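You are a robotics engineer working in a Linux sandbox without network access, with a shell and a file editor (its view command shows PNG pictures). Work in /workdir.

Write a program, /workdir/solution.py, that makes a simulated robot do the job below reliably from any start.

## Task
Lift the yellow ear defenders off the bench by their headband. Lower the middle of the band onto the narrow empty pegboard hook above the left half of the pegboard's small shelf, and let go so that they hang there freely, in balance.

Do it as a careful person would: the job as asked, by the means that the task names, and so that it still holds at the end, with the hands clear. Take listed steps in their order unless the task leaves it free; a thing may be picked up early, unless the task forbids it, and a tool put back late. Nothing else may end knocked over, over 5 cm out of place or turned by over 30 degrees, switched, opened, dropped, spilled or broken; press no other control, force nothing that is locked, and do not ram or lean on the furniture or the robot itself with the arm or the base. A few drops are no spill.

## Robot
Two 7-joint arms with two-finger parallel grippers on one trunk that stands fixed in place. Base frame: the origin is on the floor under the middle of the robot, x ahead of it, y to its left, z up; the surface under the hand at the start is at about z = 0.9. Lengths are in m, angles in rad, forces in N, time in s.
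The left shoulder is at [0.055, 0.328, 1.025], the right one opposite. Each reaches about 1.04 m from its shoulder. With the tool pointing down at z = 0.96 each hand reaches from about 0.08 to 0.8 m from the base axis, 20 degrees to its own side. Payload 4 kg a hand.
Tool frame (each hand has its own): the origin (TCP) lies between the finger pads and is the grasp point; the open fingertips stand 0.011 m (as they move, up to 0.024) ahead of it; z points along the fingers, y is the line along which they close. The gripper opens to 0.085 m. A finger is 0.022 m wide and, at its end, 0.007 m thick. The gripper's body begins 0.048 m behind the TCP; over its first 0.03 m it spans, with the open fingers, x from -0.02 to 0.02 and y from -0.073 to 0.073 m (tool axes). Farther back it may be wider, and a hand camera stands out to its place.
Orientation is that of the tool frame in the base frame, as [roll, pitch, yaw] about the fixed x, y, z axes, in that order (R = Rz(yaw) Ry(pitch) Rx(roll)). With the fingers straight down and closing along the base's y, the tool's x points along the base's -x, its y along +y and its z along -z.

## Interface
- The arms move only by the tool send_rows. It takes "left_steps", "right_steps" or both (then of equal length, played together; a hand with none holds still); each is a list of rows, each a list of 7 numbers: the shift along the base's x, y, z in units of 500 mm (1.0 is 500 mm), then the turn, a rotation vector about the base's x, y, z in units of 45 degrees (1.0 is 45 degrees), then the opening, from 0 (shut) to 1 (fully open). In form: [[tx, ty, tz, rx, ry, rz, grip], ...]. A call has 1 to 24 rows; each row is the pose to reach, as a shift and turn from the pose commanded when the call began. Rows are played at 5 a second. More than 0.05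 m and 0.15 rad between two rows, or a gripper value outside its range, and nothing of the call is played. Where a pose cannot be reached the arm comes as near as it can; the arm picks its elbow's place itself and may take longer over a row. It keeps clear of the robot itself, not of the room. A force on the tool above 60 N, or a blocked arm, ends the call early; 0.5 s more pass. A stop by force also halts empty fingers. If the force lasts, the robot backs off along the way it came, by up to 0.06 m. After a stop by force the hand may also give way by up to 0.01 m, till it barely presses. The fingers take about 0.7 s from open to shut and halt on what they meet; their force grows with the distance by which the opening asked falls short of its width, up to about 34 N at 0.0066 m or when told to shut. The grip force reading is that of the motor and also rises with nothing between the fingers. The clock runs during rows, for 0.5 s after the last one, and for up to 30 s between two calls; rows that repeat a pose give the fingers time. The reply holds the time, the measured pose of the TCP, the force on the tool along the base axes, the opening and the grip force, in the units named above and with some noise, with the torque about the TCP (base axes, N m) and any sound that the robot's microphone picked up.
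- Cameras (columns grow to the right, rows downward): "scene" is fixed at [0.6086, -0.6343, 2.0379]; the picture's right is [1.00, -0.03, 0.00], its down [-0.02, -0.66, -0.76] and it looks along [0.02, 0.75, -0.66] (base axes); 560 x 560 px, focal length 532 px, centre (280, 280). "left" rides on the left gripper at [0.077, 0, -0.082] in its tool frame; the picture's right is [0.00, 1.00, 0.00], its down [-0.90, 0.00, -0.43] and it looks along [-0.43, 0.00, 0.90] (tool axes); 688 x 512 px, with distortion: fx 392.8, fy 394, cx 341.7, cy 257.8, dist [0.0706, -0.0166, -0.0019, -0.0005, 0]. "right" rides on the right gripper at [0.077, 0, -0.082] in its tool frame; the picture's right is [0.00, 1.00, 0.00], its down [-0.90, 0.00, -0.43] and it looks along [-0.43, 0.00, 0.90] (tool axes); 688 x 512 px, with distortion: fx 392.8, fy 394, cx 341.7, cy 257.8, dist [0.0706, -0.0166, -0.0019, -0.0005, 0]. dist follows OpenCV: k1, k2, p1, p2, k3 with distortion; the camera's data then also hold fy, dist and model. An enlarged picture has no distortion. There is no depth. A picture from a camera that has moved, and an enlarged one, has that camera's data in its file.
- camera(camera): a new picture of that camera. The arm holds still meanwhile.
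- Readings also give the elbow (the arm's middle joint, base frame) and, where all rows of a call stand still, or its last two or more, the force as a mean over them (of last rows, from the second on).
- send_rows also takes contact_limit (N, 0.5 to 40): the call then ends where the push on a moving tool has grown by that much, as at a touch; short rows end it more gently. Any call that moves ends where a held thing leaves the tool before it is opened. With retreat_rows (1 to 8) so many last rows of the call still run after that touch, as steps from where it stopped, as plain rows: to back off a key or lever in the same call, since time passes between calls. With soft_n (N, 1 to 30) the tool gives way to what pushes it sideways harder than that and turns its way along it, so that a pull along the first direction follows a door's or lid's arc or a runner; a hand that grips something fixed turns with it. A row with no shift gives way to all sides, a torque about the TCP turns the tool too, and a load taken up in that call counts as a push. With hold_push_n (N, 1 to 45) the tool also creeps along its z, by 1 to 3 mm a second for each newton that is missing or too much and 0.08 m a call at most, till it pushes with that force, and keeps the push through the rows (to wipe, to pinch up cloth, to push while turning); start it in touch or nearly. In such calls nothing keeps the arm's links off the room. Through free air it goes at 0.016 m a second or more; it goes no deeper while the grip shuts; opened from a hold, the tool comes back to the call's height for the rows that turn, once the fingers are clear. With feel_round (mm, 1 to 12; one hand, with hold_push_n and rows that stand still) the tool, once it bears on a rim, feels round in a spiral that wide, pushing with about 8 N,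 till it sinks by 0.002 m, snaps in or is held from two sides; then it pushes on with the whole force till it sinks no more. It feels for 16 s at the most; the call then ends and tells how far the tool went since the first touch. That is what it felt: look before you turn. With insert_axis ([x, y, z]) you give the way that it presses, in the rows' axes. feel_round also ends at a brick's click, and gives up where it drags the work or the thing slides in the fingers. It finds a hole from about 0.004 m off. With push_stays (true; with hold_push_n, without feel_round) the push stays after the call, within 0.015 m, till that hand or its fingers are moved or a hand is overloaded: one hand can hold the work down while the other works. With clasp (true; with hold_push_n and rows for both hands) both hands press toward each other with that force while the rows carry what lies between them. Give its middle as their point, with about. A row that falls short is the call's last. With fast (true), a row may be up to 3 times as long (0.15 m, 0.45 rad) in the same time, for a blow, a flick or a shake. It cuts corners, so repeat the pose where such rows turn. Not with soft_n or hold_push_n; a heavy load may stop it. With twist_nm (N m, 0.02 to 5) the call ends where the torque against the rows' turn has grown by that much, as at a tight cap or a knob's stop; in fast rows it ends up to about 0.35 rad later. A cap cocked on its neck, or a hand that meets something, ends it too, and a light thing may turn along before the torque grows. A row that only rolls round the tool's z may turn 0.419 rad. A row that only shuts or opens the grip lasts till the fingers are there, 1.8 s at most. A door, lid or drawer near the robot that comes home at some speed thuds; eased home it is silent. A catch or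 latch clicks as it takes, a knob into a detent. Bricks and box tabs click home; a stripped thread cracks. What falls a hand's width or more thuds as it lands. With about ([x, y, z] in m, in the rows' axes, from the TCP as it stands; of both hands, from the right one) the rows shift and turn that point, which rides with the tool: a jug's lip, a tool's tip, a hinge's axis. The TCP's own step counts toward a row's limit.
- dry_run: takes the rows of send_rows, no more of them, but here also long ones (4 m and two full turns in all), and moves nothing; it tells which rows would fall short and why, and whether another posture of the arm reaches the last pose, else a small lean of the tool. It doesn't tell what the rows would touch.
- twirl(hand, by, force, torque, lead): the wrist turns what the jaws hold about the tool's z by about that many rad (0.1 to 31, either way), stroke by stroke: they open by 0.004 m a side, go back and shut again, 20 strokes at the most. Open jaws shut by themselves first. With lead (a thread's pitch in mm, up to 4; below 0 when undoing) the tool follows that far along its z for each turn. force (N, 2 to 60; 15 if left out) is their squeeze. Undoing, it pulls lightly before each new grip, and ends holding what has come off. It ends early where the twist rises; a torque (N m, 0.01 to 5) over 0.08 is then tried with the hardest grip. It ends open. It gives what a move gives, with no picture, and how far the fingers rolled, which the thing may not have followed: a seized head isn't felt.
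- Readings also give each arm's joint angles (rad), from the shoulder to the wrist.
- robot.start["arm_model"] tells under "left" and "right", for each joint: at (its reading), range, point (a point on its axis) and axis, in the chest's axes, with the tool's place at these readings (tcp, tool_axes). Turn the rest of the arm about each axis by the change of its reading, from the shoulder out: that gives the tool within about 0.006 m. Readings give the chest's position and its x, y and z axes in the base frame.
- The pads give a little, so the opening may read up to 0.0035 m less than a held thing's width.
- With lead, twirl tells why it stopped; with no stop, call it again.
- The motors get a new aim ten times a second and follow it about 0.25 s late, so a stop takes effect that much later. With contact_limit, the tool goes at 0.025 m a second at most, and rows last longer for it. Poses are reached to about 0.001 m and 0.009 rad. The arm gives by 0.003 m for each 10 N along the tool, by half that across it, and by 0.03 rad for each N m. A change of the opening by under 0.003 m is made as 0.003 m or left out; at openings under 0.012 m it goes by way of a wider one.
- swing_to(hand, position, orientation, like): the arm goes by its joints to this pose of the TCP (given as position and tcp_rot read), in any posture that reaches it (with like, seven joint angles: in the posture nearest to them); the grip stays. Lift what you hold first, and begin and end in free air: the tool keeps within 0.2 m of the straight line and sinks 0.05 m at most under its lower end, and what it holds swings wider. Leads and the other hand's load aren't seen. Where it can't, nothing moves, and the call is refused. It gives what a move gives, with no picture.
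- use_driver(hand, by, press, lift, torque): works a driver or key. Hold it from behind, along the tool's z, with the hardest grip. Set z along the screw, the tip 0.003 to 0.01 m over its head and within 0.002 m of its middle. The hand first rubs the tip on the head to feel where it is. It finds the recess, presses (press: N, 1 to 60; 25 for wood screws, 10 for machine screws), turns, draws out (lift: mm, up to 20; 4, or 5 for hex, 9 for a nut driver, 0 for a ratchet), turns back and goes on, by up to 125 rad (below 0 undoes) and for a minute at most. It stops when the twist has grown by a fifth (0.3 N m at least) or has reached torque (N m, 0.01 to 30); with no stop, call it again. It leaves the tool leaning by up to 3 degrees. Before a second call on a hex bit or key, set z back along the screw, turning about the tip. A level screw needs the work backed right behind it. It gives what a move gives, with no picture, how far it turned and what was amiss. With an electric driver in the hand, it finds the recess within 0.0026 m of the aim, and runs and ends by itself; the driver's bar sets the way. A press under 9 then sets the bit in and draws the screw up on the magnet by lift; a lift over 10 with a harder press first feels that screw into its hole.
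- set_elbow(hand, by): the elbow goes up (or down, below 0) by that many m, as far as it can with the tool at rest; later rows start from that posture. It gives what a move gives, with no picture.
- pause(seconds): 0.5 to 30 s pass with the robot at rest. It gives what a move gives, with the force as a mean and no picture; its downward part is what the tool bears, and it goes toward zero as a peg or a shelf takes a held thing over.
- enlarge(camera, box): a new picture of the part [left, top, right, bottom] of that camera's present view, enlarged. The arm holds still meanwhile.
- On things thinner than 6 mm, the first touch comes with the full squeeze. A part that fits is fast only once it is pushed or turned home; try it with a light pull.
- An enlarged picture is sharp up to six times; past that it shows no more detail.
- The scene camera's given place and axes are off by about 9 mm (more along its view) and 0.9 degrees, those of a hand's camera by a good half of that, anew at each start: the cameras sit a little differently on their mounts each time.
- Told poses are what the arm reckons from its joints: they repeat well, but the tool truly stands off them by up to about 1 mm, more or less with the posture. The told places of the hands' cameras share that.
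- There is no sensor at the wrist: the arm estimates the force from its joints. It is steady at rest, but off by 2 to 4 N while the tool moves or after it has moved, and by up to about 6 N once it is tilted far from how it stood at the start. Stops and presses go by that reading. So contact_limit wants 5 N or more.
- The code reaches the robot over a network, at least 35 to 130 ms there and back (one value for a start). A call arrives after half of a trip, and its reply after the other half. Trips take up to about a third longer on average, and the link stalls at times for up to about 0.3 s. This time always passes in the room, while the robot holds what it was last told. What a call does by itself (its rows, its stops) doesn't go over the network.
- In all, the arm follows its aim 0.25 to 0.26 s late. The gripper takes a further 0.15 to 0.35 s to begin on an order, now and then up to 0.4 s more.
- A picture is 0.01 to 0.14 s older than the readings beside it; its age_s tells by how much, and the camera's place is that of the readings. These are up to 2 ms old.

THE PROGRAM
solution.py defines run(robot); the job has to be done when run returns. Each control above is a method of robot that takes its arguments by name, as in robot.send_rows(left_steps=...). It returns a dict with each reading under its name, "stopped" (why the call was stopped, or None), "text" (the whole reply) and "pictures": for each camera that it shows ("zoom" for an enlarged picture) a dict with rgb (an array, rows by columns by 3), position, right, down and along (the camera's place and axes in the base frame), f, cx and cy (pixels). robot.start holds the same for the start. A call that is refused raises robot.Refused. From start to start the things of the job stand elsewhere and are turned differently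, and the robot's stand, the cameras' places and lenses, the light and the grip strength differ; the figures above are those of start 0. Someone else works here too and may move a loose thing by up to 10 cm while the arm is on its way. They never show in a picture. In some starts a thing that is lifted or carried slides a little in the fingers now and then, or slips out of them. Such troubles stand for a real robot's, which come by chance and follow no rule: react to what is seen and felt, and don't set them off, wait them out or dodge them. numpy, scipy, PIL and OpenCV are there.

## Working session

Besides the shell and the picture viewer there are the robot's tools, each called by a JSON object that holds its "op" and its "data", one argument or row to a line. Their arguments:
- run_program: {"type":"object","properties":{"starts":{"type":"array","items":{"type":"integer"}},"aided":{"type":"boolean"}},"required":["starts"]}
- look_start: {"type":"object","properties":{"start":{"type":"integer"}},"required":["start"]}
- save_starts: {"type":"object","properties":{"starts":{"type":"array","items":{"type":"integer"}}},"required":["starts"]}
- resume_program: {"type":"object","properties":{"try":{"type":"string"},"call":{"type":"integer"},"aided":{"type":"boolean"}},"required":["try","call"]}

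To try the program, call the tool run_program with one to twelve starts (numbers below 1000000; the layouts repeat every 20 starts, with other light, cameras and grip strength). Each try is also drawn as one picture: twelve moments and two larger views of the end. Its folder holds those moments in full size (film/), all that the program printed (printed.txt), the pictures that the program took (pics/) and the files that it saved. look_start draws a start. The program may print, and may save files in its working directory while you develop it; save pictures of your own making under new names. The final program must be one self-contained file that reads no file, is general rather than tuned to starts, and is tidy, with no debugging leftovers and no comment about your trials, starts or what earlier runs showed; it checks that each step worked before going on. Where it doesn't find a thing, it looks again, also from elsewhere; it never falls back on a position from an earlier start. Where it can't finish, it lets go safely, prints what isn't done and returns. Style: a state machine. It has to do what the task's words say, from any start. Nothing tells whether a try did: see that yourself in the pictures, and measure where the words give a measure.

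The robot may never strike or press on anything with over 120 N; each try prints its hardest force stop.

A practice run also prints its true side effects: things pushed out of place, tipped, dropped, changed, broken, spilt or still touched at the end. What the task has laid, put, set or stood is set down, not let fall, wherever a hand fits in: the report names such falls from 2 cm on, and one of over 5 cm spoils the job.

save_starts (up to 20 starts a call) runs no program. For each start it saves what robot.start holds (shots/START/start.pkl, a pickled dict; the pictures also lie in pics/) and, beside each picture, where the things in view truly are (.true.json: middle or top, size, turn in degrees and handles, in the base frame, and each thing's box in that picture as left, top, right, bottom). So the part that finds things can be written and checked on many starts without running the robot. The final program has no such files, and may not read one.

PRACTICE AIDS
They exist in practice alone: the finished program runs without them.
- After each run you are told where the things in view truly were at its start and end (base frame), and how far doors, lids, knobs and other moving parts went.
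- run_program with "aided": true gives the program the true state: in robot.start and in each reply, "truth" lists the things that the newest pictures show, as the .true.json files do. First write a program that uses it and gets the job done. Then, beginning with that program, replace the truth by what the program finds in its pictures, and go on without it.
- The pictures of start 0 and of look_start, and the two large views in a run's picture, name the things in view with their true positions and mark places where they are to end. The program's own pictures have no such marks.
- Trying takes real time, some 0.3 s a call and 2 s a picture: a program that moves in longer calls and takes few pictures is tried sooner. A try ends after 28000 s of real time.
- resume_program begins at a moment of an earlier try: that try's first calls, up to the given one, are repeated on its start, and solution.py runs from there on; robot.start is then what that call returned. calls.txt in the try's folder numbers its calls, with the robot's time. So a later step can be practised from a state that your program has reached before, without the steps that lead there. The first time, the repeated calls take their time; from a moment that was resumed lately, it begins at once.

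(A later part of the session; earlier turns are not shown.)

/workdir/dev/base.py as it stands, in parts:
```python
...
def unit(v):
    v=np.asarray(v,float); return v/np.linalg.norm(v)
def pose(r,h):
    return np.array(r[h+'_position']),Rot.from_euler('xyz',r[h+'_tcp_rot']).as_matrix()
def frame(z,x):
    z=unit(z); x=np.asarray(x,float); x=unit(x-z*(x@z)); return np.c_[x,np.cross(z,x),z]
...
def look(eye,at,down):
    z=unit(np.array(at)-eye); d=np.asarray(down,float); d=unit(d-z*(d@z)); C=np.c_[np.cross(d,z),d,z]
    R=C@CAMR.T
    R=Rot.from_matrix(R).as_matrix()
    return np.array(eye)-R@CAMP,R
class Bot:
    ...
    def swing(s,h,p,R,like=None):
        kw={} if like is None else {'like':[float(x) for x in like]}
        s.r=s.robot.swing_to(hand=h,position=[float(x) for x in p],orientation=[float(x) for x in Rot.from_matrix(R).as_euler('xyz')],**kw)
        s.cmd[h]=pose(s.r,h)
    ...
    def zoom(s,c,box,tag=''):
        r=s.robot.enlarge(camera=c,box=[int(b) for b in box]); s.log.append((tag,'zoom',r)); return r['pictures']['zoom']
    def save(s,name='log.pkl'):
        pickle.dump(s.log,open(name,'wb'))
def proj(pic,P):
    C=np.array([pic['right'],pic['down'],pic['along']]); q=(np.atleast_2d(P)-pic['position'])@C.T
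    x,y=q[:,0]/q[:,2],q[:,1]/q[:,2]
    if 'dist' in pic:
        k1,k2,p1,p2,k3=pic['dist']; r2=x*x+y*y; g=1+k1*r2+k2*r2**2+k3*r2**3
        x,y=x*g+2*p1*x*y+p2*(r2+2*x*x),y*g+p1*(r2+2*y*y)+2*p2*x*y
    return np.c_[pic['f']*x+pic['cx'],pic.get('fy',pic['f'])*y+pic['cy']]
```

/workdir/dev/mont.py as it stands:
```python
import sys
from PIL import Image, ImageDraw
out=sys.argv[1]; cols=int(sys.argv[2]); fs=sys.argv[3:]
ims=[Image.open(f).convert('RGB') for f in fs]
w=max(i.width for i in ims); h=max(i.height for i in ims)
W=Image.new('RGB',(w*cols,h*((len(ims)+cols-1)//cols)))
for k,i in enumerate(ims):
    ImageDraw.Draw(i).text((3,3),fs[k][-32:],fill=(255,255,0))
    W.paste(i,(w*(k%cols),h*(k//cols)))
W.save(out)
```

View /workdir/m0.png

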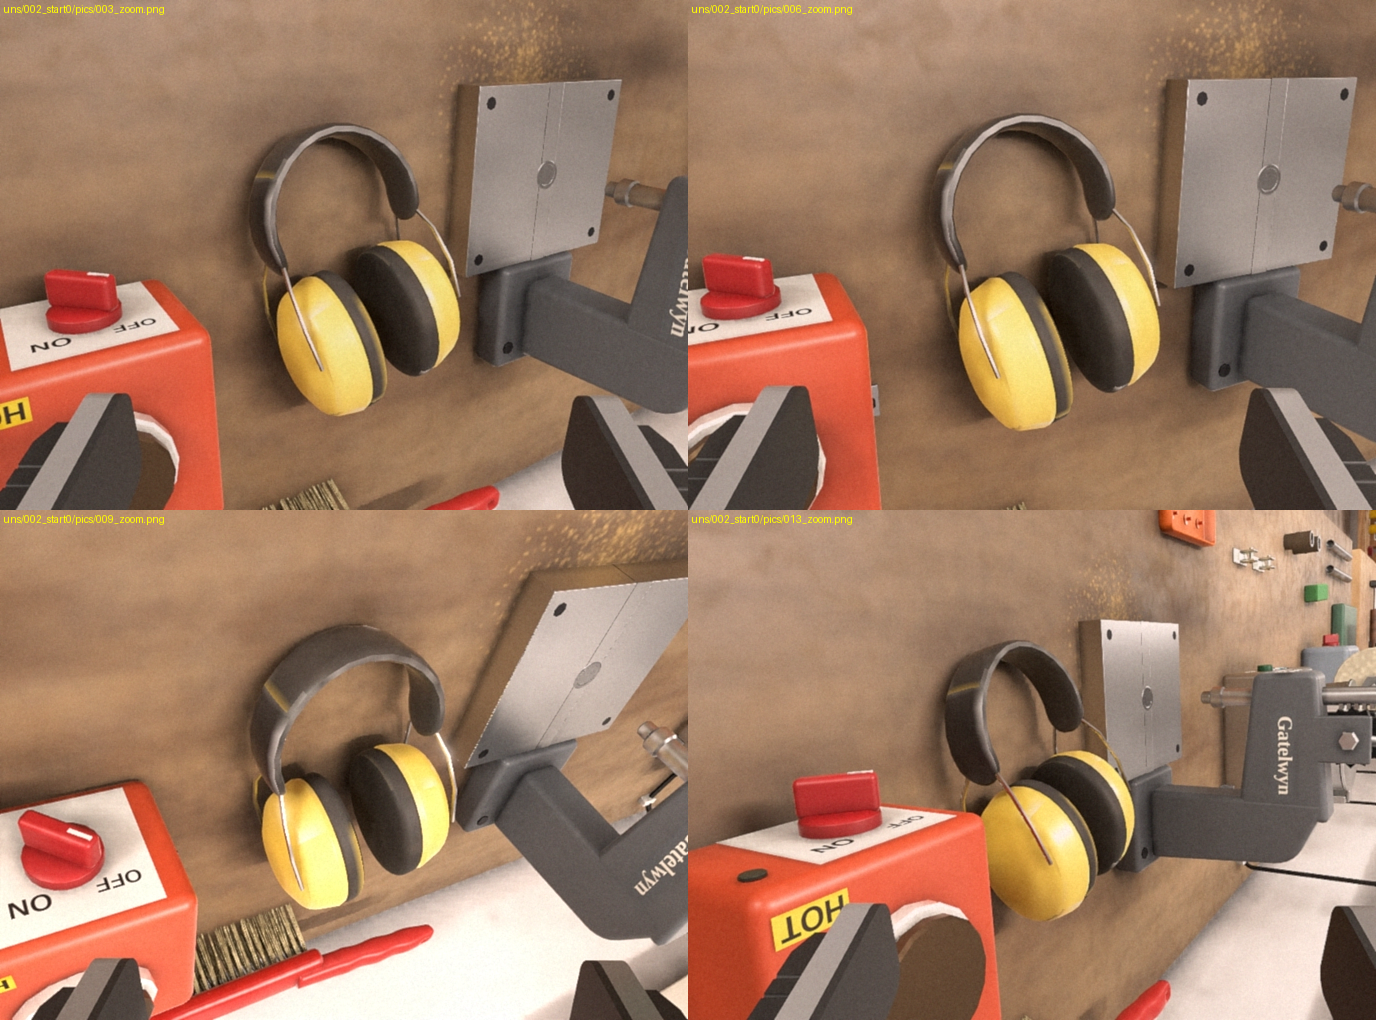

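View /workdir/m1.png

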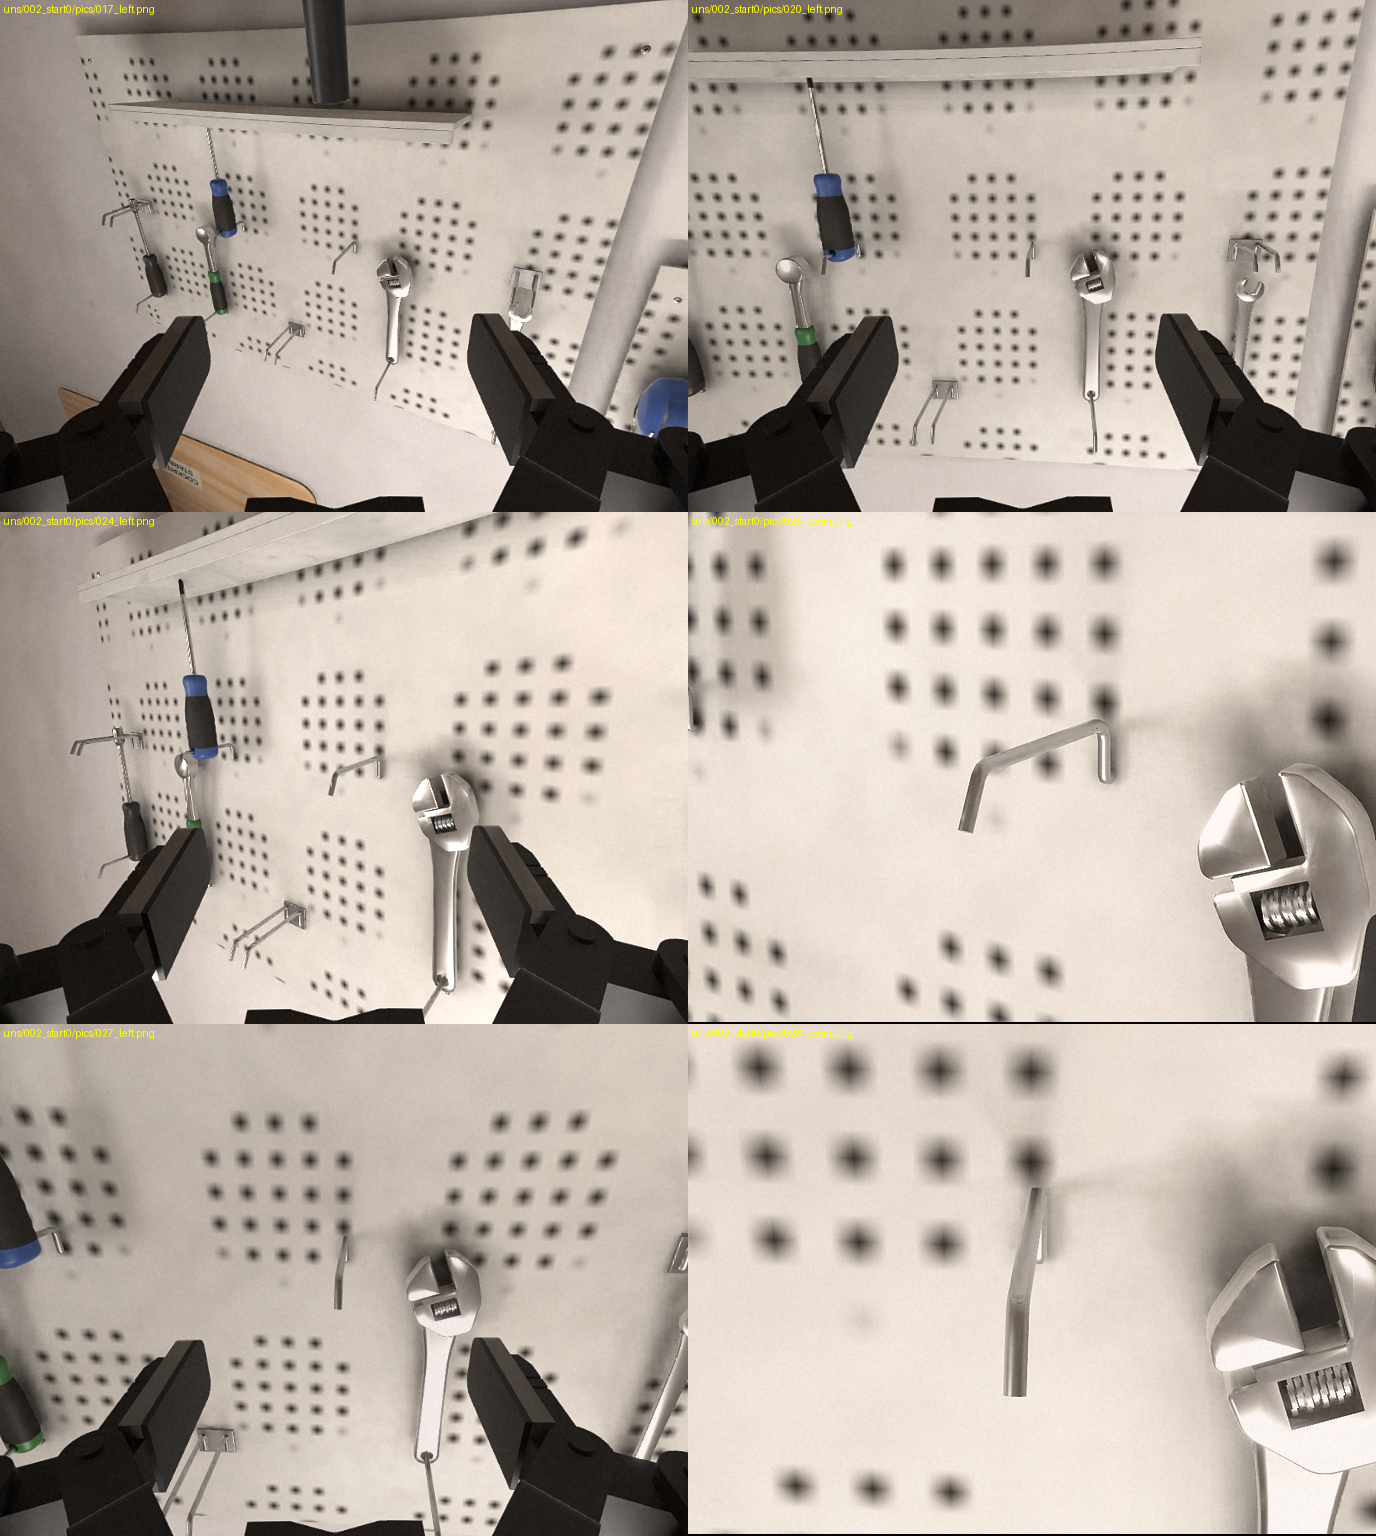

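```bash
cd /workdir && cat >> dev/base.py <<'EOF'
def ray(pic,uv):
    uv=np.atleast_2d(np.asarray(uv,float))
    K=np.array([[pic['f'],0,pic['cx']],[0,pic.get('fy',pic['f']),pic['cy']],[0,0,1]])
    x=cv2.undistortPoints(uv[:,None],K,np.array(pic.get('dist',np.zeros(5)),float))[:,0]
    d=np.c_[x,np.ones(len(x))]@np.array([pic['right'],pic['down'],pic['along']])
    return d/np.linalg.norm(d,axis=1,keepdims=True)
def tri(obs):
    A=np.zeros((3,3));b=np.zeros(3)
    for pic,uv in obs:
        d=ray(pic,uv)[0]; M=np.eye(3)-np.outer(d,d); A+=M; b+=M@np.array(pic['position'])
    P=np.linalg.solve(A,b)
    return P,[np.round(proj(pic,P)[0]-uv,1) for pic,uv in obs]
EOF
cat > dev/io_.py <<'EOF'
import json,numpy as np
from PIL import Image
def load(f):
    d=json.load(open(f[:-4]+'.json')); d={k:(np.array(v) if isinstance(v,list) else v) for k,v in d.items()}
    d['rgb']=np.array(Image.open(f).convert('RGB')); return d
EOF
cd dev && python3 -c "
from base import *; from io_ import *
P='../runs/002_start0/pics/'
a=load(P+'025_zoom.png');b=load(P+'028_zoom.png')
for u,v in [((278,319),(327,371)),((290,256),(330,276)),((414,212),(350,170)),((418,266),(354,238)),((417,191),(343,138)),((254,116),(166,134)),((360,251),(255,220))]:
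    print(tri([(a,u),(b,v)]))
print(proj(a,[0.828,0.064,1.603]),proj(b,[0.828,0.064,1.603]))
a=load(P+'024_left.png');b=load(P+'020_left.png');c=load(P+'017_left.png')
print(tri([(b,(1200-688,38)),(c,(453,143))]),tri([(b,(1200-688,64)),(c,(453,143))]))
print(tri([(a,(80,592-512)),(c,(109,106))]))
"

```

```text
(array([0.7964, 0.0622, 1.6161]), [array([ 0.3, -0.5]), array([-0.2,  0.8])])
(array([0.8028, 0.062 , 1.5984]), [array([ 0.8, -1.6]), array([-0.6,  2.5])])
(array([0.8703, 0.062 , 1.5953]), [array([-0.6,  2. ]), array([ 0.7, -2.6])])
(array([0.8709, 0.0634, 1.6137]), [array([-0.8,  2.2]), array([ 0.8, -2.8])])
(array([0.8762, 0.0597, 1.5888]), [array([-0.3,  1.3]), array([ 0.5, -1.7])])
(array([0.8233, 0.0281, 1.5679]), [array([-9.6, 22. ]), array([ 11.1, -34.5])])
(array([0.8759, 0.0366, 1.6119]), [array([-0.4,  1.1]), array([ 0.5, -1.5])])
[[346.3846 257.0188]] [[347.2155 255.3434]]
(array([0.7695, 0.2115, 1.4122]), [array([6.3, 8.9]), array([-4.8, -7.2])]) (array([0.7868, 0.2135, 1.4212]), [array([0.3, 0.5]), array([-0.2, -0.4])])
(array([ 0.7914, -0.3261,  1.4104]), [array([ 0.5, -0.4]), array([-0.4,  0.3])])
```

```bash
cd /workdir && cat >> dev/base.py <<'EOF'
class Chain:
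    def __init__(s,start,h):
        m=start['arm_model'][h]; A=np.array(start['chest axes'],float).T; o=np.array(start['chest position'])
        s.at=np.array(m['at']); s.lo,s.hi=np.array(m['range']).T
        s.pt=np.array(m['point'])@A.T+o; s.ax=np.array([unit(a) for a in m['axis']])@A.T
        s.tcp=A@m['tcp']+o; s.R=Rot.from_matrix(A@np.array(m['tool_axes']).T).as_matrix()
        s.K=np.array([[[0,-a[2],a[1]],[a[2],0,-a[0]],[-a[1],a[0],0]] for a in s.ax])
    def fk(s,q):
        q=np.atleast_2d(q)-s.at; n=len(q); R=np.tile(np.eye(3),(n,1,1)); t=np.zeros((n,3)); P=[];X=[]
        for j in range(7):
            P.append(R@s.pt[j]+t); X.append(R@s.ax[j])
            R=R@(np.eye(3)+np.sin(q[:,j])[:,None,None]*s.K[j]+(1-np.cos(q[:,j]))[:,None,None]*(s.K[j]@s.K[j]))
            t=P[-1]-R@s.pt[j]
        return R@s.tcp+t,R@s.R,np.stack(P,1),np.stack(X,1)
    def ik(s,p,R,q,it=40,margin=0.0):
        q=np.array(np.atleast_2d(q),float)
        for k in range(it+1):
            t,T,P,X=s.fk(q)
            e=np.c_[p-t,0.3*Rot.from_matrix(R@T.transpose(0,2,1)).as_rotvec()]
            if k==it: break
            J=np.concatenate([np.cross(X,t[:,None]-P),0.3*X],2)
            lam=0.1*(e*e).sum(1)[:,None,None]+1e-5
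            d=(J@np.linalg.solve(J.transpose(0,2,1)@J+lam*np.eye(6),e[:,:,None]))[:,:,0]
            q+=d/np.maximum(1,np.abs(d).max(1,keepdims=True)/0.5)
            q[:,::2]=(q[:,::2]+np.pi)%(2*np.pi)-np.pi
            q[:,1::2]=np.clip(q[:,1::2],s.lo[1::2]+margin,s.hi[1::2]-margin)
        ok=(np.linalg.norm(e,axis=1)<5e-4)&(q>=s.lo+margin-1e-9).all(1)&(q<=s.hi-margin+1e-9).all(1)
        return q,ok
    def many(s,p,R,n=200,margin=0.1,seed=0):
        q=np.random.default_rng(seed).uniform(s.lo,s.hi,(n,7)); q,ok=s.ik(np.array(p),R,q,margin=margin)
        return q[ok]
EOF
cd dev && cat > t1.py <<'EOF'
from base import *
st=pickle.load(open('../shots/0/start.pkl','rb'))
L=Chain(st,'left')
for h in ('left','right'):
    c=Chain(st,h)
    for tag,cam,r in pickle.load(open('../runs/002_start0/log.pkl','rb'))[::4]:
        if h+'_position' in r:
            p,R=pose(r,h); t,T,P,X=c.fk(r[h+'_joint angles']); print(h,p-t[0],Rot.from_matrix(R@T[0].T).as_rotvec(),P[0,3]-r[h+'_elbow'])
        else: print(r.keys())
for hy in (0.064,0.114):
 for phi in (45,55,65):
  for b in (15,20,25,30):
    f,bb=np.radians([phi,b]); rad=np.array([0,np.sin(f),np.cos(f)]); t=np.array([0,-np.cos(f),np.sin(f)])
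    p=np.array([0.826-0.008,hy,1.628-0.052])+0.056*rad
    z=np.array([1,0,0])*np.cos(bb)+t*np.sin(bb); R=frame(z,t)
    Q=L.many(p,R,margin=0.03)
    print(hy,phi,b,len(Q), Q[:,3].mean() if len(Q) else '')
    if phi==55 and b==25 and hy<0.1:
        E=L.fk(Q)[2][:,3]
        for i in np.argsort(Q[:,0])[::6]: print('    ',Q[i].round(2),E[i].round(2))
EOF
python3 t1.py
```

```text
dict_keys(['stopped', 'text', 'taken', 'truth', 'pictures'])
dict_keys(['stopped', 'text', 'taken', 'truth', 'pictures'])
dict_keys(['stopped', 'text', 'taken', 'truth', 'pictures'])
dict_keys(['stopped', 'text', 'taken', 'truth', 'pictures'])
dict_keys(['stopped', 'text', 'taken', 'truth', 'pictures'])
dict_keys(['stopped', 'text', 'taken', 'truth', 'pictures'])
dict_keys(['stopped', 'text', 'taken', 'truth', 'pictures'])
dict_keys(['stopped', 'text', 'taken', 'truth', 'pictures'])
0.064 45 15 181 0.34801254624559835
0.064 45 20 165 0.504152856479276
0.064 45 25 160 0.5990529321615128
0.064 45 30 150 0.6538367643246397
0.064 55 15 138 0.4948688777548609
0.064 55 20 152 0.626668189106026
0.064 55 25 147 0.7152741562892565
     [-2.99 -0.51  2.91  0.73 -1.3  -0.05  2.09] [0.26 0.28 1.39]
     [-2.84 -0.51 -3.02  0.71  1.52 -0.05 -0.94] [0.25 0.25 1.39]
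     [-2.62 -0.56 -2.41  0.7  -1.77  0.21  1.95] [0.25 0.2  1.38]
     [-2.58 -1.   -0.73  0.7  -2.61  0.72  1.12] [0.36 0.13 1.25]
     [-2.51 -0.64 -2.    0.69  1.23 -0.34 -1.37] [0.26 0.17 1.36]
     [-2.47 -0.85 -1.26  0.69  0.86 -0.57 -1.72] [0.3  0.12 1.3 ]
     [-2.46 -0.73 -1.64  0.69  1.06 -0.45 -1.52] [0.27 0.14 1.33]
     [-0.08  0.84 -1.73  0.69 -0.8  -0.56  2.87] [0.37 0.37 1.31]
     [-0.03  0.94 -2.08  0.69  2.54  0.66 -0.07] [0.4  0.35 1.28]
     [ 0.11  1.06 -2.54  0.7  -0.3  -0.77 -2.93] [0.42 0.31 1.23]
     [ 0.31  0.5   0.04  0.72 -1.39 -0.02  2.03] [0.26 0.27 1.39]
     [ 0.34  0.5   0.11  0.72 -0.26 -0.    0.87] [0.25 0.27 1.39]
     [ 0.34  0.5   0.11  0.72 -0.06 -0.    0.66] [0.25 0.27 1.39]
     [ 0.34  0.5   0.11  0.72  0.29 -0.    0.31] [0.25 0.27 1.39]
     [ 0.34  0.5   0.11  0.72  2.6   0.   -2.  ] [0.25 0.27 1.39]
     [ 0.34  0.5   0.11  0.72  2.96  0.   -2.36] [0.25 0.27 1.39]
     [ 0.34  0.5   0.11  0.72 -3.    0.   -2.68] [0.25 0.27 1.39]
     [ 0.35  0.5   0.14  0.72  1.44 -0.01 -0.85] [0.25 0.27 1.39]
     [ 0.42  0.51  0.32  0.72 -1.69  0.06  2.16] [0.25 0.25 1.39]
     [ 0.49  0.52  0.49  0.73 -1.71  0.1   2.08] [0.25 0.24 1.39]
     [ 0.61  1.02  2.45  0.74 -2.58  0.74  1.09] [0.36 0.14 1.24]
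     [ 0.7   0.6   1.1   0.74 -1.9   0.29  1.84] [0.25 0.18 1.37]
     [ 0.76  0.77  1.7   0.74  0.99 -0.5  -1.59] [0.28 0.13 1.32]
     [ 2.97 -0.73  1.7   0.74  2.16  0.43 -0.45] [0.33 0.36 1.34]
     [ 3.   -0.87  1.27  0.74  2.38  0.59 -0.21] [0.38 0.37 1.3 ]
0.064 55 30 159 0.7707688170850621
0.064 65 15 156 0.5903207496504848
0.064 65 20 163 0.7097352367848968
0.064 65 25 164 0.7925659408322183
0.064 65 30 165 0.845880549394683
0.114 45 15 162 0.4788913740407062
0.114 45 20 179 0.5973162685976344
0.114 45 25 164 0.6683060325283642
0.114 45 30 188 0.7118007647451329
0.114 55 15 146 0.6021525343929232
0.114 55 20 161 0.7088381783435128
0.114 55 25 156 0.7809545285876082
0.114 55 30 176 0.8284297259519723
0.114 65 15 163 0.6899406218899715
0.114 65 20 169 0.7932096820831618
0.114 65 25 161 0.863229209692529
0.114 65 30 161 0.90882751729788
```

```bash
cd /workdir && cat >> dev/base.py <<'EOF'
def best_like(ch,p,R,q0):
    Q=ch.many(p,R,margin=0.1)
    if not len(Q): return None
    E=ch.fk(Q)[2][:,3]
    c=np.abs(Q-q0)@np.array([1,1,1,1,.6,.6,.3])-8*E[:,2]
    return Q[np.argmin(c)]
def viewpose(b,ch,h,eye,at,down):
    p,R=look(np.array(eye),np.array(at),down)
    q=best_like(ch,p,R,np.array(b.r[h+'_joint angles']))
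    if q is None: print('no ik',eye); return False
    t0=b.r['t']
    try: b.swing(h,p,R,q)
    except b.robot.Refused as e: print('refused',eye,e); return False
    qq=np.array(b.r[h+'_joint angles'])
    print(h,eye,'dt %.1f'%(b.r['t']-t0),'like',q.round(2),'got',qq.round(2),'err',(pose(b.r,h)[0]-p).round(4),'fk',(ch.fk(qq)[0][0]-pose(b.r,h)[0]).round(4),b.r['stopped'])
    return True
EOF
cat dev/base.py > solution.py; cat >> solution.py <<'EOF'
def run(robot):
    b=Bot(robot); L=Chain(robot.start,'left'); Rr=Chain(robot.start,'right')
    E=np.array([0.587,-0.041,0.93])
    for eye,down in (([0.40,-0.25,1.30],[1,0,0]),([0.52,-0.06,1.30],[1,0,0]),([0.53,-0.06,1.20],[1,0,0]),([0.58,-0.14,1.22],[0,1,0]),([0.68,-0.10,1.22],[-1,1,0]),([0.42,0.0,1.20],[1,-0.3,0]),([0.33,-0.08,1.08],[1,0,0]),([0.35,-0.25,1.25],[1,0,0])):
        if viewpose(b,Rr,'right',eye,E,down):
            pic=b.pic('right','ed'); u=proj(pic,E)[0]; w=0.11*393/np.linalg.norm(E-eye)
            b.zoom('right',[u[0]-w,u[1]-w,u[0]+w,u[1]+w],'ed')
    print(b.r['text'])
    G=np.array([0.36,0.335,1.22])
    for eye in ([0.34,-0.15,1.22],[0.15,-0.05,1.3]):
        if viewpose(b,Rr,'right',eye,G,[0,0,1]):
            pic=b.pic('right','grip'); u=proj(pic,G)[0]; w=0.13*393/np.linalg.norm(G-eye)
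            b.zoom('right',[u[0]-w,u[1]-w,u[0]+w,u[1]+w],'grip')
    viewpose(b,Rr,'right',[0.35,-0.3,1.3],[0.6,0.16,1.1],[0,0,1]); b.pic('right','press')
    viewpose(b,Rr,'right',[0.6,-0.3,1.25],[0.6,0.16,1.1],[0,0,1]); b.pic('right','press')
    viewpose(b,Rr,'right',[0.3,-0.35,1.3],[0.6,-0.2,0.9],[0,0,1]); b.pic('right','press')
    viewpose(b,L,'left',[0.25,0.16,1.2],[0.6,0.16,1.1],[0,0,1]); b.pic('left','press')
    viewpose(b,L,'left',[0.4,0.4,1.35],[0.6,0.1,1.05],[0,0,1]); b.pic('left','press')
    b.save()
EOF
```

```text
(no output)
```

{"op": "run_program", "data": {
  "starts": [0],
  "aided": true
}}

```text
start 0: the program ran to its end; ended at 84 s after 28 calls; force stops 0; side effects: none; picture: runs/003_start0/film.png
truly, at the start (base frame, m): ear defenders middle [0.587, -0.041, 0.941], turned 102.0 degrees; bottom second west pegboard hook top [0.828, 0.064, 1.603], turned -90.0 degrees; copper rivet middle [0.351, 0.322, 0.908], turned 90.0 degrees; copper rivet middle [0.35, 0.361, 0.908], turned 90.0 degrees; parts tray middle [0.33, 0.32, 0.909], turned -90.0 degrees; copper rivet middle [0.351, 0.28, 0.908], turned 90.0 degrees; rope length middle [0.43, -0.32, 0.905]; copper rivet middle [0.309, 0.318, 0.908], turned 90.0 degrees; copper rivet middle [0.309, 0.361, 0.908], turned 90.0 degrees; copper rivet middle [0.308, 0.281, 0.908], turned 90.0 degrees; rope length middle [0.29, -0.32, 0.905]; rivet press ram middle [0.55, 0.16, 1.079], slid to -0.0 (shut 0.0, open 0.066); rope end sealer power switch middle [0.57, -0.212, 0.945], turned to -0.0 degrees (shut 0.0, open 90.0); salt-crusted hinge middle [0.37, 0.54, 0.914], turned -90.0 degrees; rivet press lever middle [0.605, 0.16, 1.263], turned to -0.0 degrees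 (shut 0.0, open 76.0); ultrasonic cleaner lid middle [0.639, 0.56, 1.062], turned to -0.0 degrees (shut 0.0, open 100.0)
truly, at the end (base frame, m): ear defenders middle [0.587, -0.041, 0.941], turned 102.0 degrees; bottom second west pegboard hook top [0.828, 0.064, 1.603], turned -90.0 degrees; rivet press lever middle [0.605, 0.16, 1.263], turned to -0.0 degrees (shut 0.0, open 76.0); rivet press ram middle [0.55, 0.16, 1.079], slid to -0.0 (shut 0.0, open 0.066); rope length middle [0.43, -0.32, 0.905]; rope length middle [0.29, -0.32, 0.905]; rope end sealer power switch middle [0.57, -0.212, 0.945], turned to -0.0 degrees (shut 0.0, open 90.0); ultrasonic cleaner lid middle [0.639, 0.56, 1.062], turned to -0.0 degrees (shut 0.0, open 100.0); parts tray middle [0.33, 0.32, 0.909], turned -90.0 degrees
truly, parts that move: rivet press ram slides from 0 (shut) to 66 (open) mm: -0 at the start, -0 to -0 on the way, -0 at the end; rope end sealer power switch turns from 0 (shut) to 90 (open) degrees: -0 at the start, -0 to -0 on the way, -0 at the end; rivet press lever turns from 0 (shut) to 76 (open) degrees: -0 at the start, -0 to -0 on the way, -0 at the end; ultrasonic cleaner lid turns from 0 (shut) to 100 (open) degrees: -0 at the start, -0 to -0 on the way, -0 at the end; ultrasonic cleaner start button slides from 0 (shut) to 4 (open) mm: -0 at the start, -0 to -0 on the way, -0 at the end
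02  0.0006  0.    ] fk [ 0.0002 -0.0001  0.0001] None
right [0.33, -0.08, 1.08] dt 4.2 like [-0.18  0.05 -0.94  2.01  0.5   0.57  1.97] got [-0.18  0.05 -0.94  2.    0.5   0.58  1.97] err [0.0001 0.0001 0.0007] fk [-0.0001 -0.0001 -0.0002] None
right [0.35, -0.25, 1.25] dt 3.7 like [-1.19  0.31 -1.41  1.47 -0.24  1.4   2.94] got [-1.19  0.32 -1.44  1.46 -0.22  1.39  2.92] err [0.0001 0.0003 0.0002] fk [ 0.0003 -0.0003  0.0003] None
t: 27.4
left_position: [0.3737, 0.3349, 1.1296]
left_tcp_rot: [-3.14, -0.001, 3.142]
left_contact_force: [0.6, 0.1, 2.2]
left_moment: [0.05, 0.35, 0.01]
left_opening: 0.0851
left_gripper_force: 0.0
left_joint angles: [-1.861, -0.257, -1.456, 1.567, -0.255, 1.604, -2.742]
left_elbow: [0.0821, 0.219, 1.4301]
right_position: [0.4356, -0.2097, 1.189]
right_tcp_rot: [2.562, 0.091, 3.079]
right_contact_force: [-0.2, 0.2, 0.3]
right_moment: [0.02, 0.0, 0.21]
right_opening: 0.0851
right_gripper_force: 0.0
right_joint angles: [-1.194, 0.323, -1.443, 1.464, -0.216, 1.393, 2.916]
right_elbow: [0.097, -0.453, 1.4261]
chest position: [-0.0, -0.0001, 1.0249]
chest axes: [[1.0, 0.0, 0.0], [0.0, 1.0, 0.0], [0.0, 0.0, 1.0]]
right [0.34, -0.15, 1.22] dt 14.1 like [-1.52  0.32 -1.9   1.81 -0.83  1.09 -1.66] got [-1.52  0.32 -1.89  1.81 -0.82  1.09 -1.66] err [ 0.0003  0.0002 -0.    ] fk [ 0.     -0.0004  0.    ] None
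right [0.15, -0.05, 1.3] dt 12.8 like [-1.25  0.37 -2.83  1.67  0.6   0.99  2.55] got [-1.14  0.38 -2.78  1.67  0.66  1.02  2.49] err [-0.0002  0.0004 -0.0002] fk [-0.      0.0001  0.0001] None
right [0.35, -0.3, 1.3] dt 3.0 like [-0.75  0.97 -2.66  1.45  1.    1.77  2.86] got [-0.76  0.96 -2.65  1.45  0.98  1.76  2.87] err [ 0.0003 -0.0001 -0.0004] fk [-0.0001  0.0002 -0.0004] None
right [0.6, -0.3, 1.25] dt 15.7 like [-0.38  1.05 -2.19  0.61  0.94  1.89 -2.34] got [-0.4   1.02 -2.08  0.6   0.84  1.87 -2.31] err [-0.0002  0.0002 -0.0001] fk [ 0.0004 -0.0002  0.0003] None
right [0.3, -0.35, 1.3] dt 4.3 like [-1.75  0.23 -2.05  1.34  0.16  1.66 -2.93] got [-1.74  0.24 -2.05  1.34  0.17  1.66 -2.93] err [-0.0005  0.0003 -0.0004] fk [ 0.0006 -0.0005  0.0004] None
left [0.25, 0.16, 1.2] dt 3.6 like [-0.88 -0.87 -0.59  1.92 -0.71  1.14 -2.86] got [-0.89 -0.88 -0.58  1.93 -0.72  1.14 -2.84] err [ 0.0001 -0.0003 -0.0005] fk [ 0.0001 -0.0003 -0.0005] None
left [0.4, 0.4, 1.35] dt 3.5 like [-0.77  0.2  -0.72  0.92 -0.25  1.85 -2.18] got [-0.74  0.19 -0.67  0.92 -0.26  1.85 -2.17] err [ 0.0003 -0.0004  0.0002] fk [ 0.0001  0.0003 -0.0004] None
```

```bash
cd /workdir && P=runs/003_start0/pics; ls $P/*.png | xargs -n1 basename | tr '\n' ' '; head -6 runs/003_start0/printed.txt | cut -c1-220; python3 dev/mont.py m0.png 3 $P/*zoom.png
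```

```text
000_left.png 000_right.png 000_scene.png 003_right.png 004_zoom.png 006_right.png 007_zoom.png 010_right.png 011_zoom.png 013_right.png 014_zoom.png 017_right.png 018_zoom.png 021_right.png 022_zoom.png 024_right.png 027_right.png 029_right.png 032_left.png 034_left.png right [0.4, -0.25, 1.3] dt 16.0 like [-0.69  0.48 -1.19  1.05 -0.04  1.71  2.73] got [-0.7   0.48 -1.2   1.05 -0.03  1.71  2.72] err [-0.0004  0.0003 -0.0004] fk [-0.0002  0.0002  0.0004] None
no ik [0.52, -0.06, 1.3]
no ik [0.53, -0.06, 1.2]
no ik [0.58, -0.14, 1.22]
no ik [0.68, -0.1, 1.22]
right [0.42, 0.0, 1.2] dt 3.5 like [ 0.23  0.64 -1.    0.94  0.65  1.72  1.87] got [ 0.24  0.63 -0.97  0.94  0.63  1.71  1.88] err [-0.0002  0.0006  0.    ] fk [ 0.0002 -0.0001  0.0001] None
```

View /workdir/m0.png

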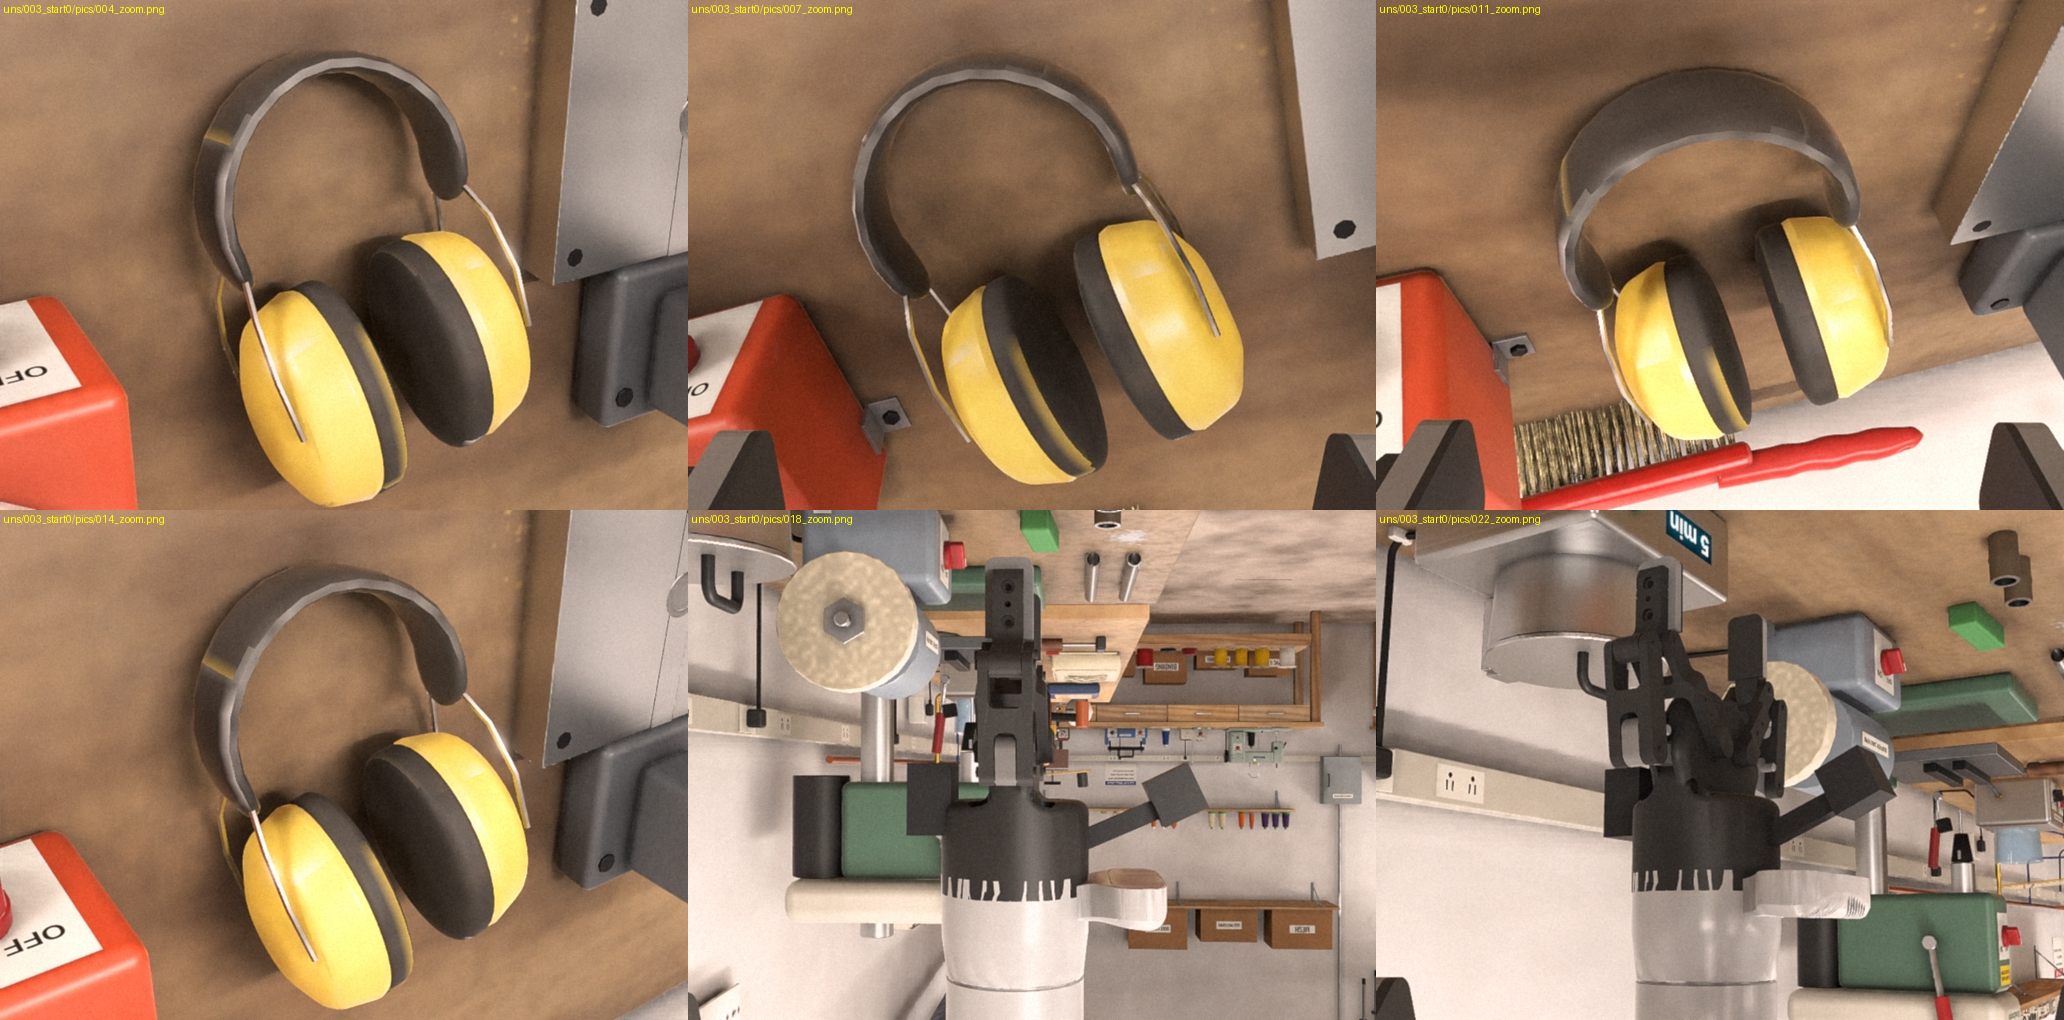

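```bash
cd /workdir && P=runs/003_start0/pics; python3 dev/mont.py m0.png 3 $P/024_right.png $P/027_right.png $P/029_right.png $P/032_left.png $P/034_left.png $P/006_right.png
```

```text
(no output)
```

View /workdir/m0.png

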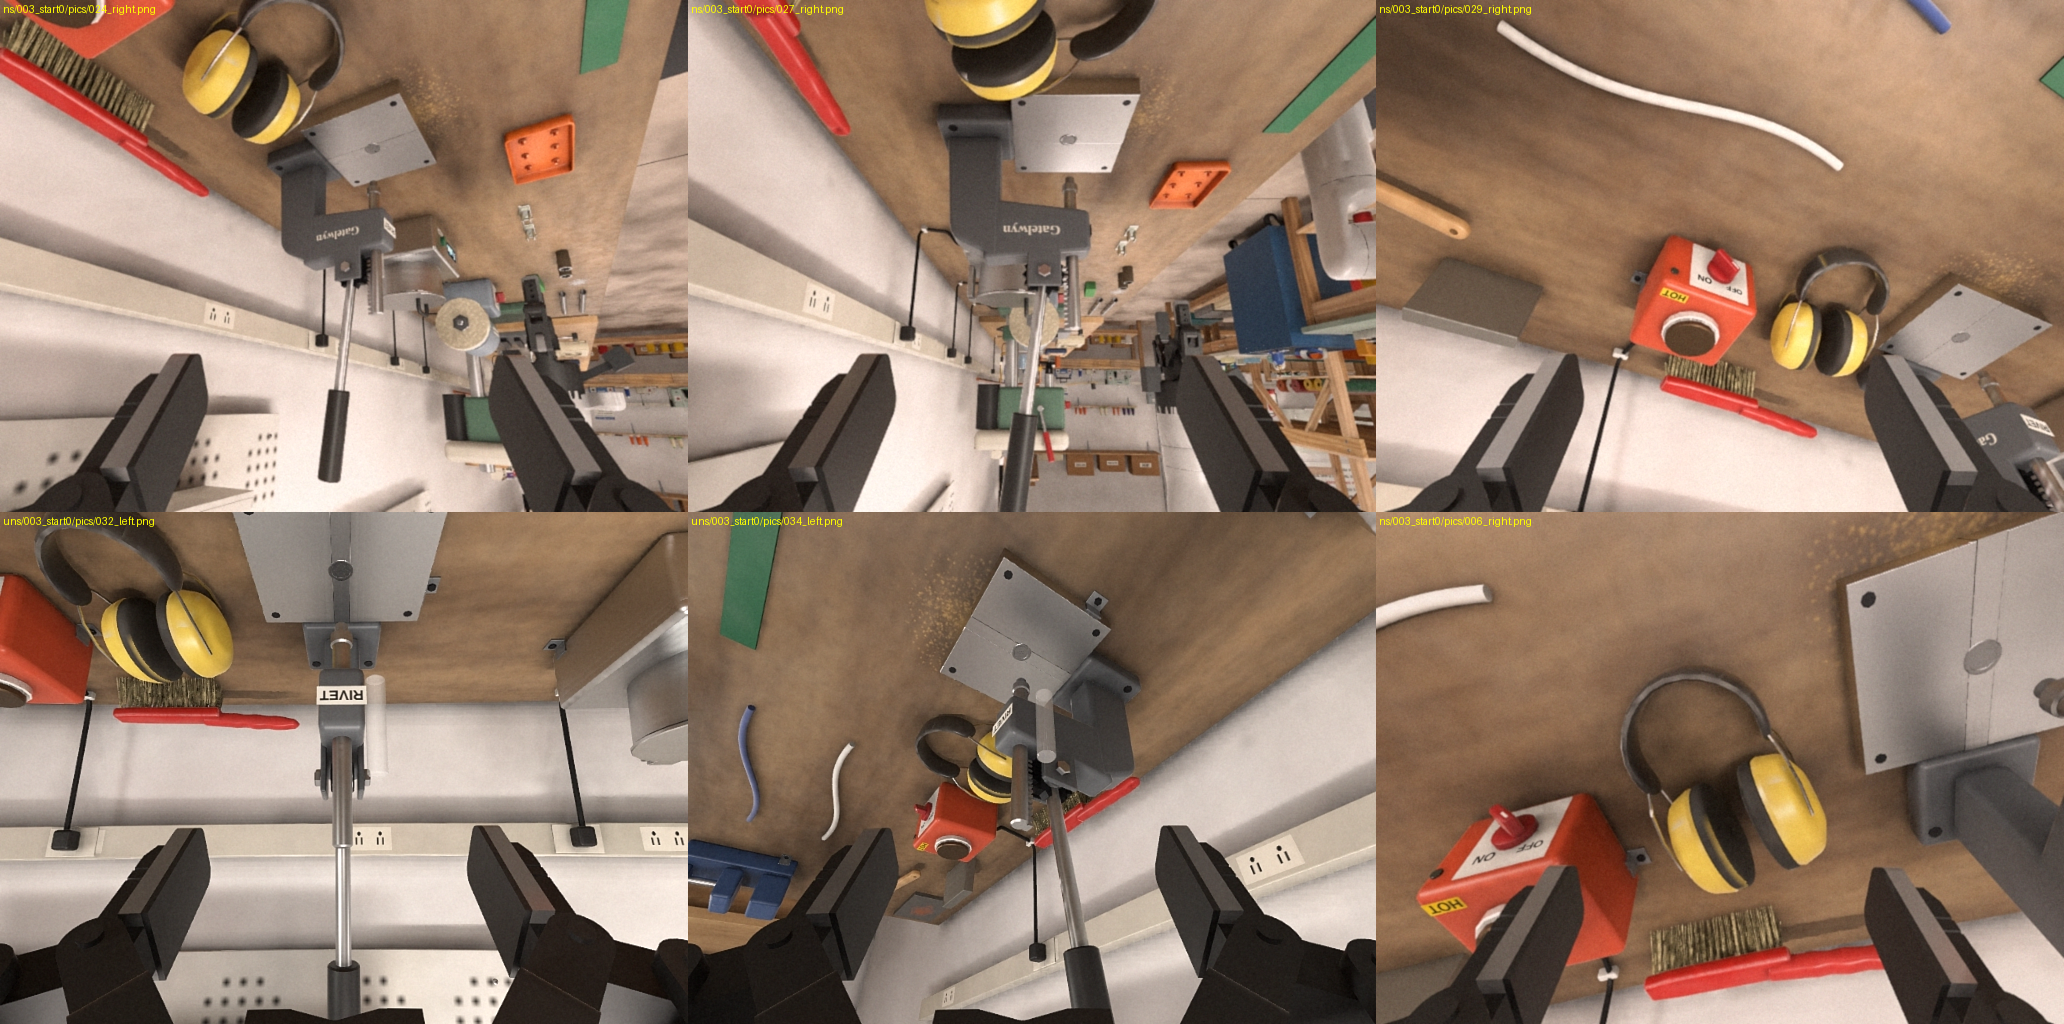

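```bash
cd /workdir/dev && cat > t2.py <<'EOF'
from base import *; from io_ import *
P='../runs/003_start0/pics/'
a,b,c,d,e,f=[load(P+n+'.png') for n in ('024_right','027_right','029_right','032_left','034_left','006_right')]
for n,o in [('plate -y front',[(a,(399,94)),(b,(451,94)),(e,(253,158))]),('plate +y back',[(a,(354,185)),(b,(328,172)),(e,(422,119))]),
 ('handle bottom',[(a,(338,391)),(b,(336,414)),(d,(344,451))]),('ram top',[(a,(377,313)),(b,(384,333)),(d,(343,334)),(e,(333,311))]),('col',[(a,(283,250)),(b,(267,245))]),
 ('brush tip',[(a,(207,193)),(b,(160,133)),(d,(298,212))]),('sealer corner',[(c,(380,265)),(f,(218,285))]),('pad',[(c,(313,340)),(e,(265,339))])]:
    print(n,tri(o))
r=ray(a,(329,481))[0]; print(a['position']+r*(0.16-a['position'][1])/r[1])
boxes=[((0.485,0.095,0.9),(0.615,0.225,0.93)),((0.615,0.12,0.9),(0.70,0.20,0.935)),((0.63,0.138,0.9),(0.688,0.182,1.09)),((0.532,0.138,1.02),(0.688,0.182,1.09)),((0.54,0.14,0.98),(0.605,0.18,1.165)),((0.58,0.147,1.1),(0.635,0.173,1.375)),
((0.58,-0.285,0.9),(0.68,-0.175,1.0)),((0.555,-0.232,0.925),(0.58,-0.192,0.965)),((0.60,-0.26,1.0),(0.66,-0.2,1.015)),((0.76,-0.19,0.9),(0.81,0.10,0.97))]
ims=[]
for p in (a,b,c,d,e,f):
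    im=p['rgb'].copy()
    for lo,hi in boxes:
        V=np.array([[x,y,z] for x in (lo[0],hi[0]) for y in (lo[1],hi[1]) for z in (lo[2],hi[2])]); u=proj(p,V)
        for i in range(8):
            for k in (1,2,4):
                if not i&k: cv2.line(im,tuple(np.int32(u[i].round())),tuple(np.int32(u[i|k].round())),(0,255,0),1)
    ims.append(im)
Image.fromarray(np.vstack([np.hstack(ims[:3]),np.hstack(ims[3:])])).save('../m0.png')
EOF
python3 t2.py
```

```text
plate -y front (array([0.4739, 0.0818, 0.9286]), [array([-1.2, -0.6]), array([-2.4,  1.6]), array([-2.9, -1.2])])
plate +y back (array([0.6175, 0.2431, 0.9321]), [array([-0.6,  0.4]), array([ 0.4, -0.2]), array([-0.2, -0.6])])
handle bottom (array([0.6047, 0.1608, 1.2721]), [array([-1. , -4.6]), array([-0.7, -4.1]), array([ 0.7, 13.7])])
ram top (array([0.5477, 0.164 , 1.1813]), [array([-0.2, -2. ]), array([ 0.4, -7.4]), array([6.3, 9.5]), array([-1.9,  5.9])])
col (array([0.6846, 0.1384, 1.0846]), [array([-0.3,  3.8]), array([ 1.1, -4.7])])
brush tip (array([0.8041, 0.0911, 0.9728]), [array([ 0.5, -0.5]), array([-0.5, -0.4]), array([0.1, 0.8])])
sealer corner (array([ 0.5851, -0.1527,  0.9099]), [array([-1.9,  3.6]), array([-1., -6.])])
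pad (array([ 0.6441, -0.2135,  1.0043]), [array([ 0.7, -1.6]), array([0.5, 1. ])])
[0.6148 0.16   1.3752]
```

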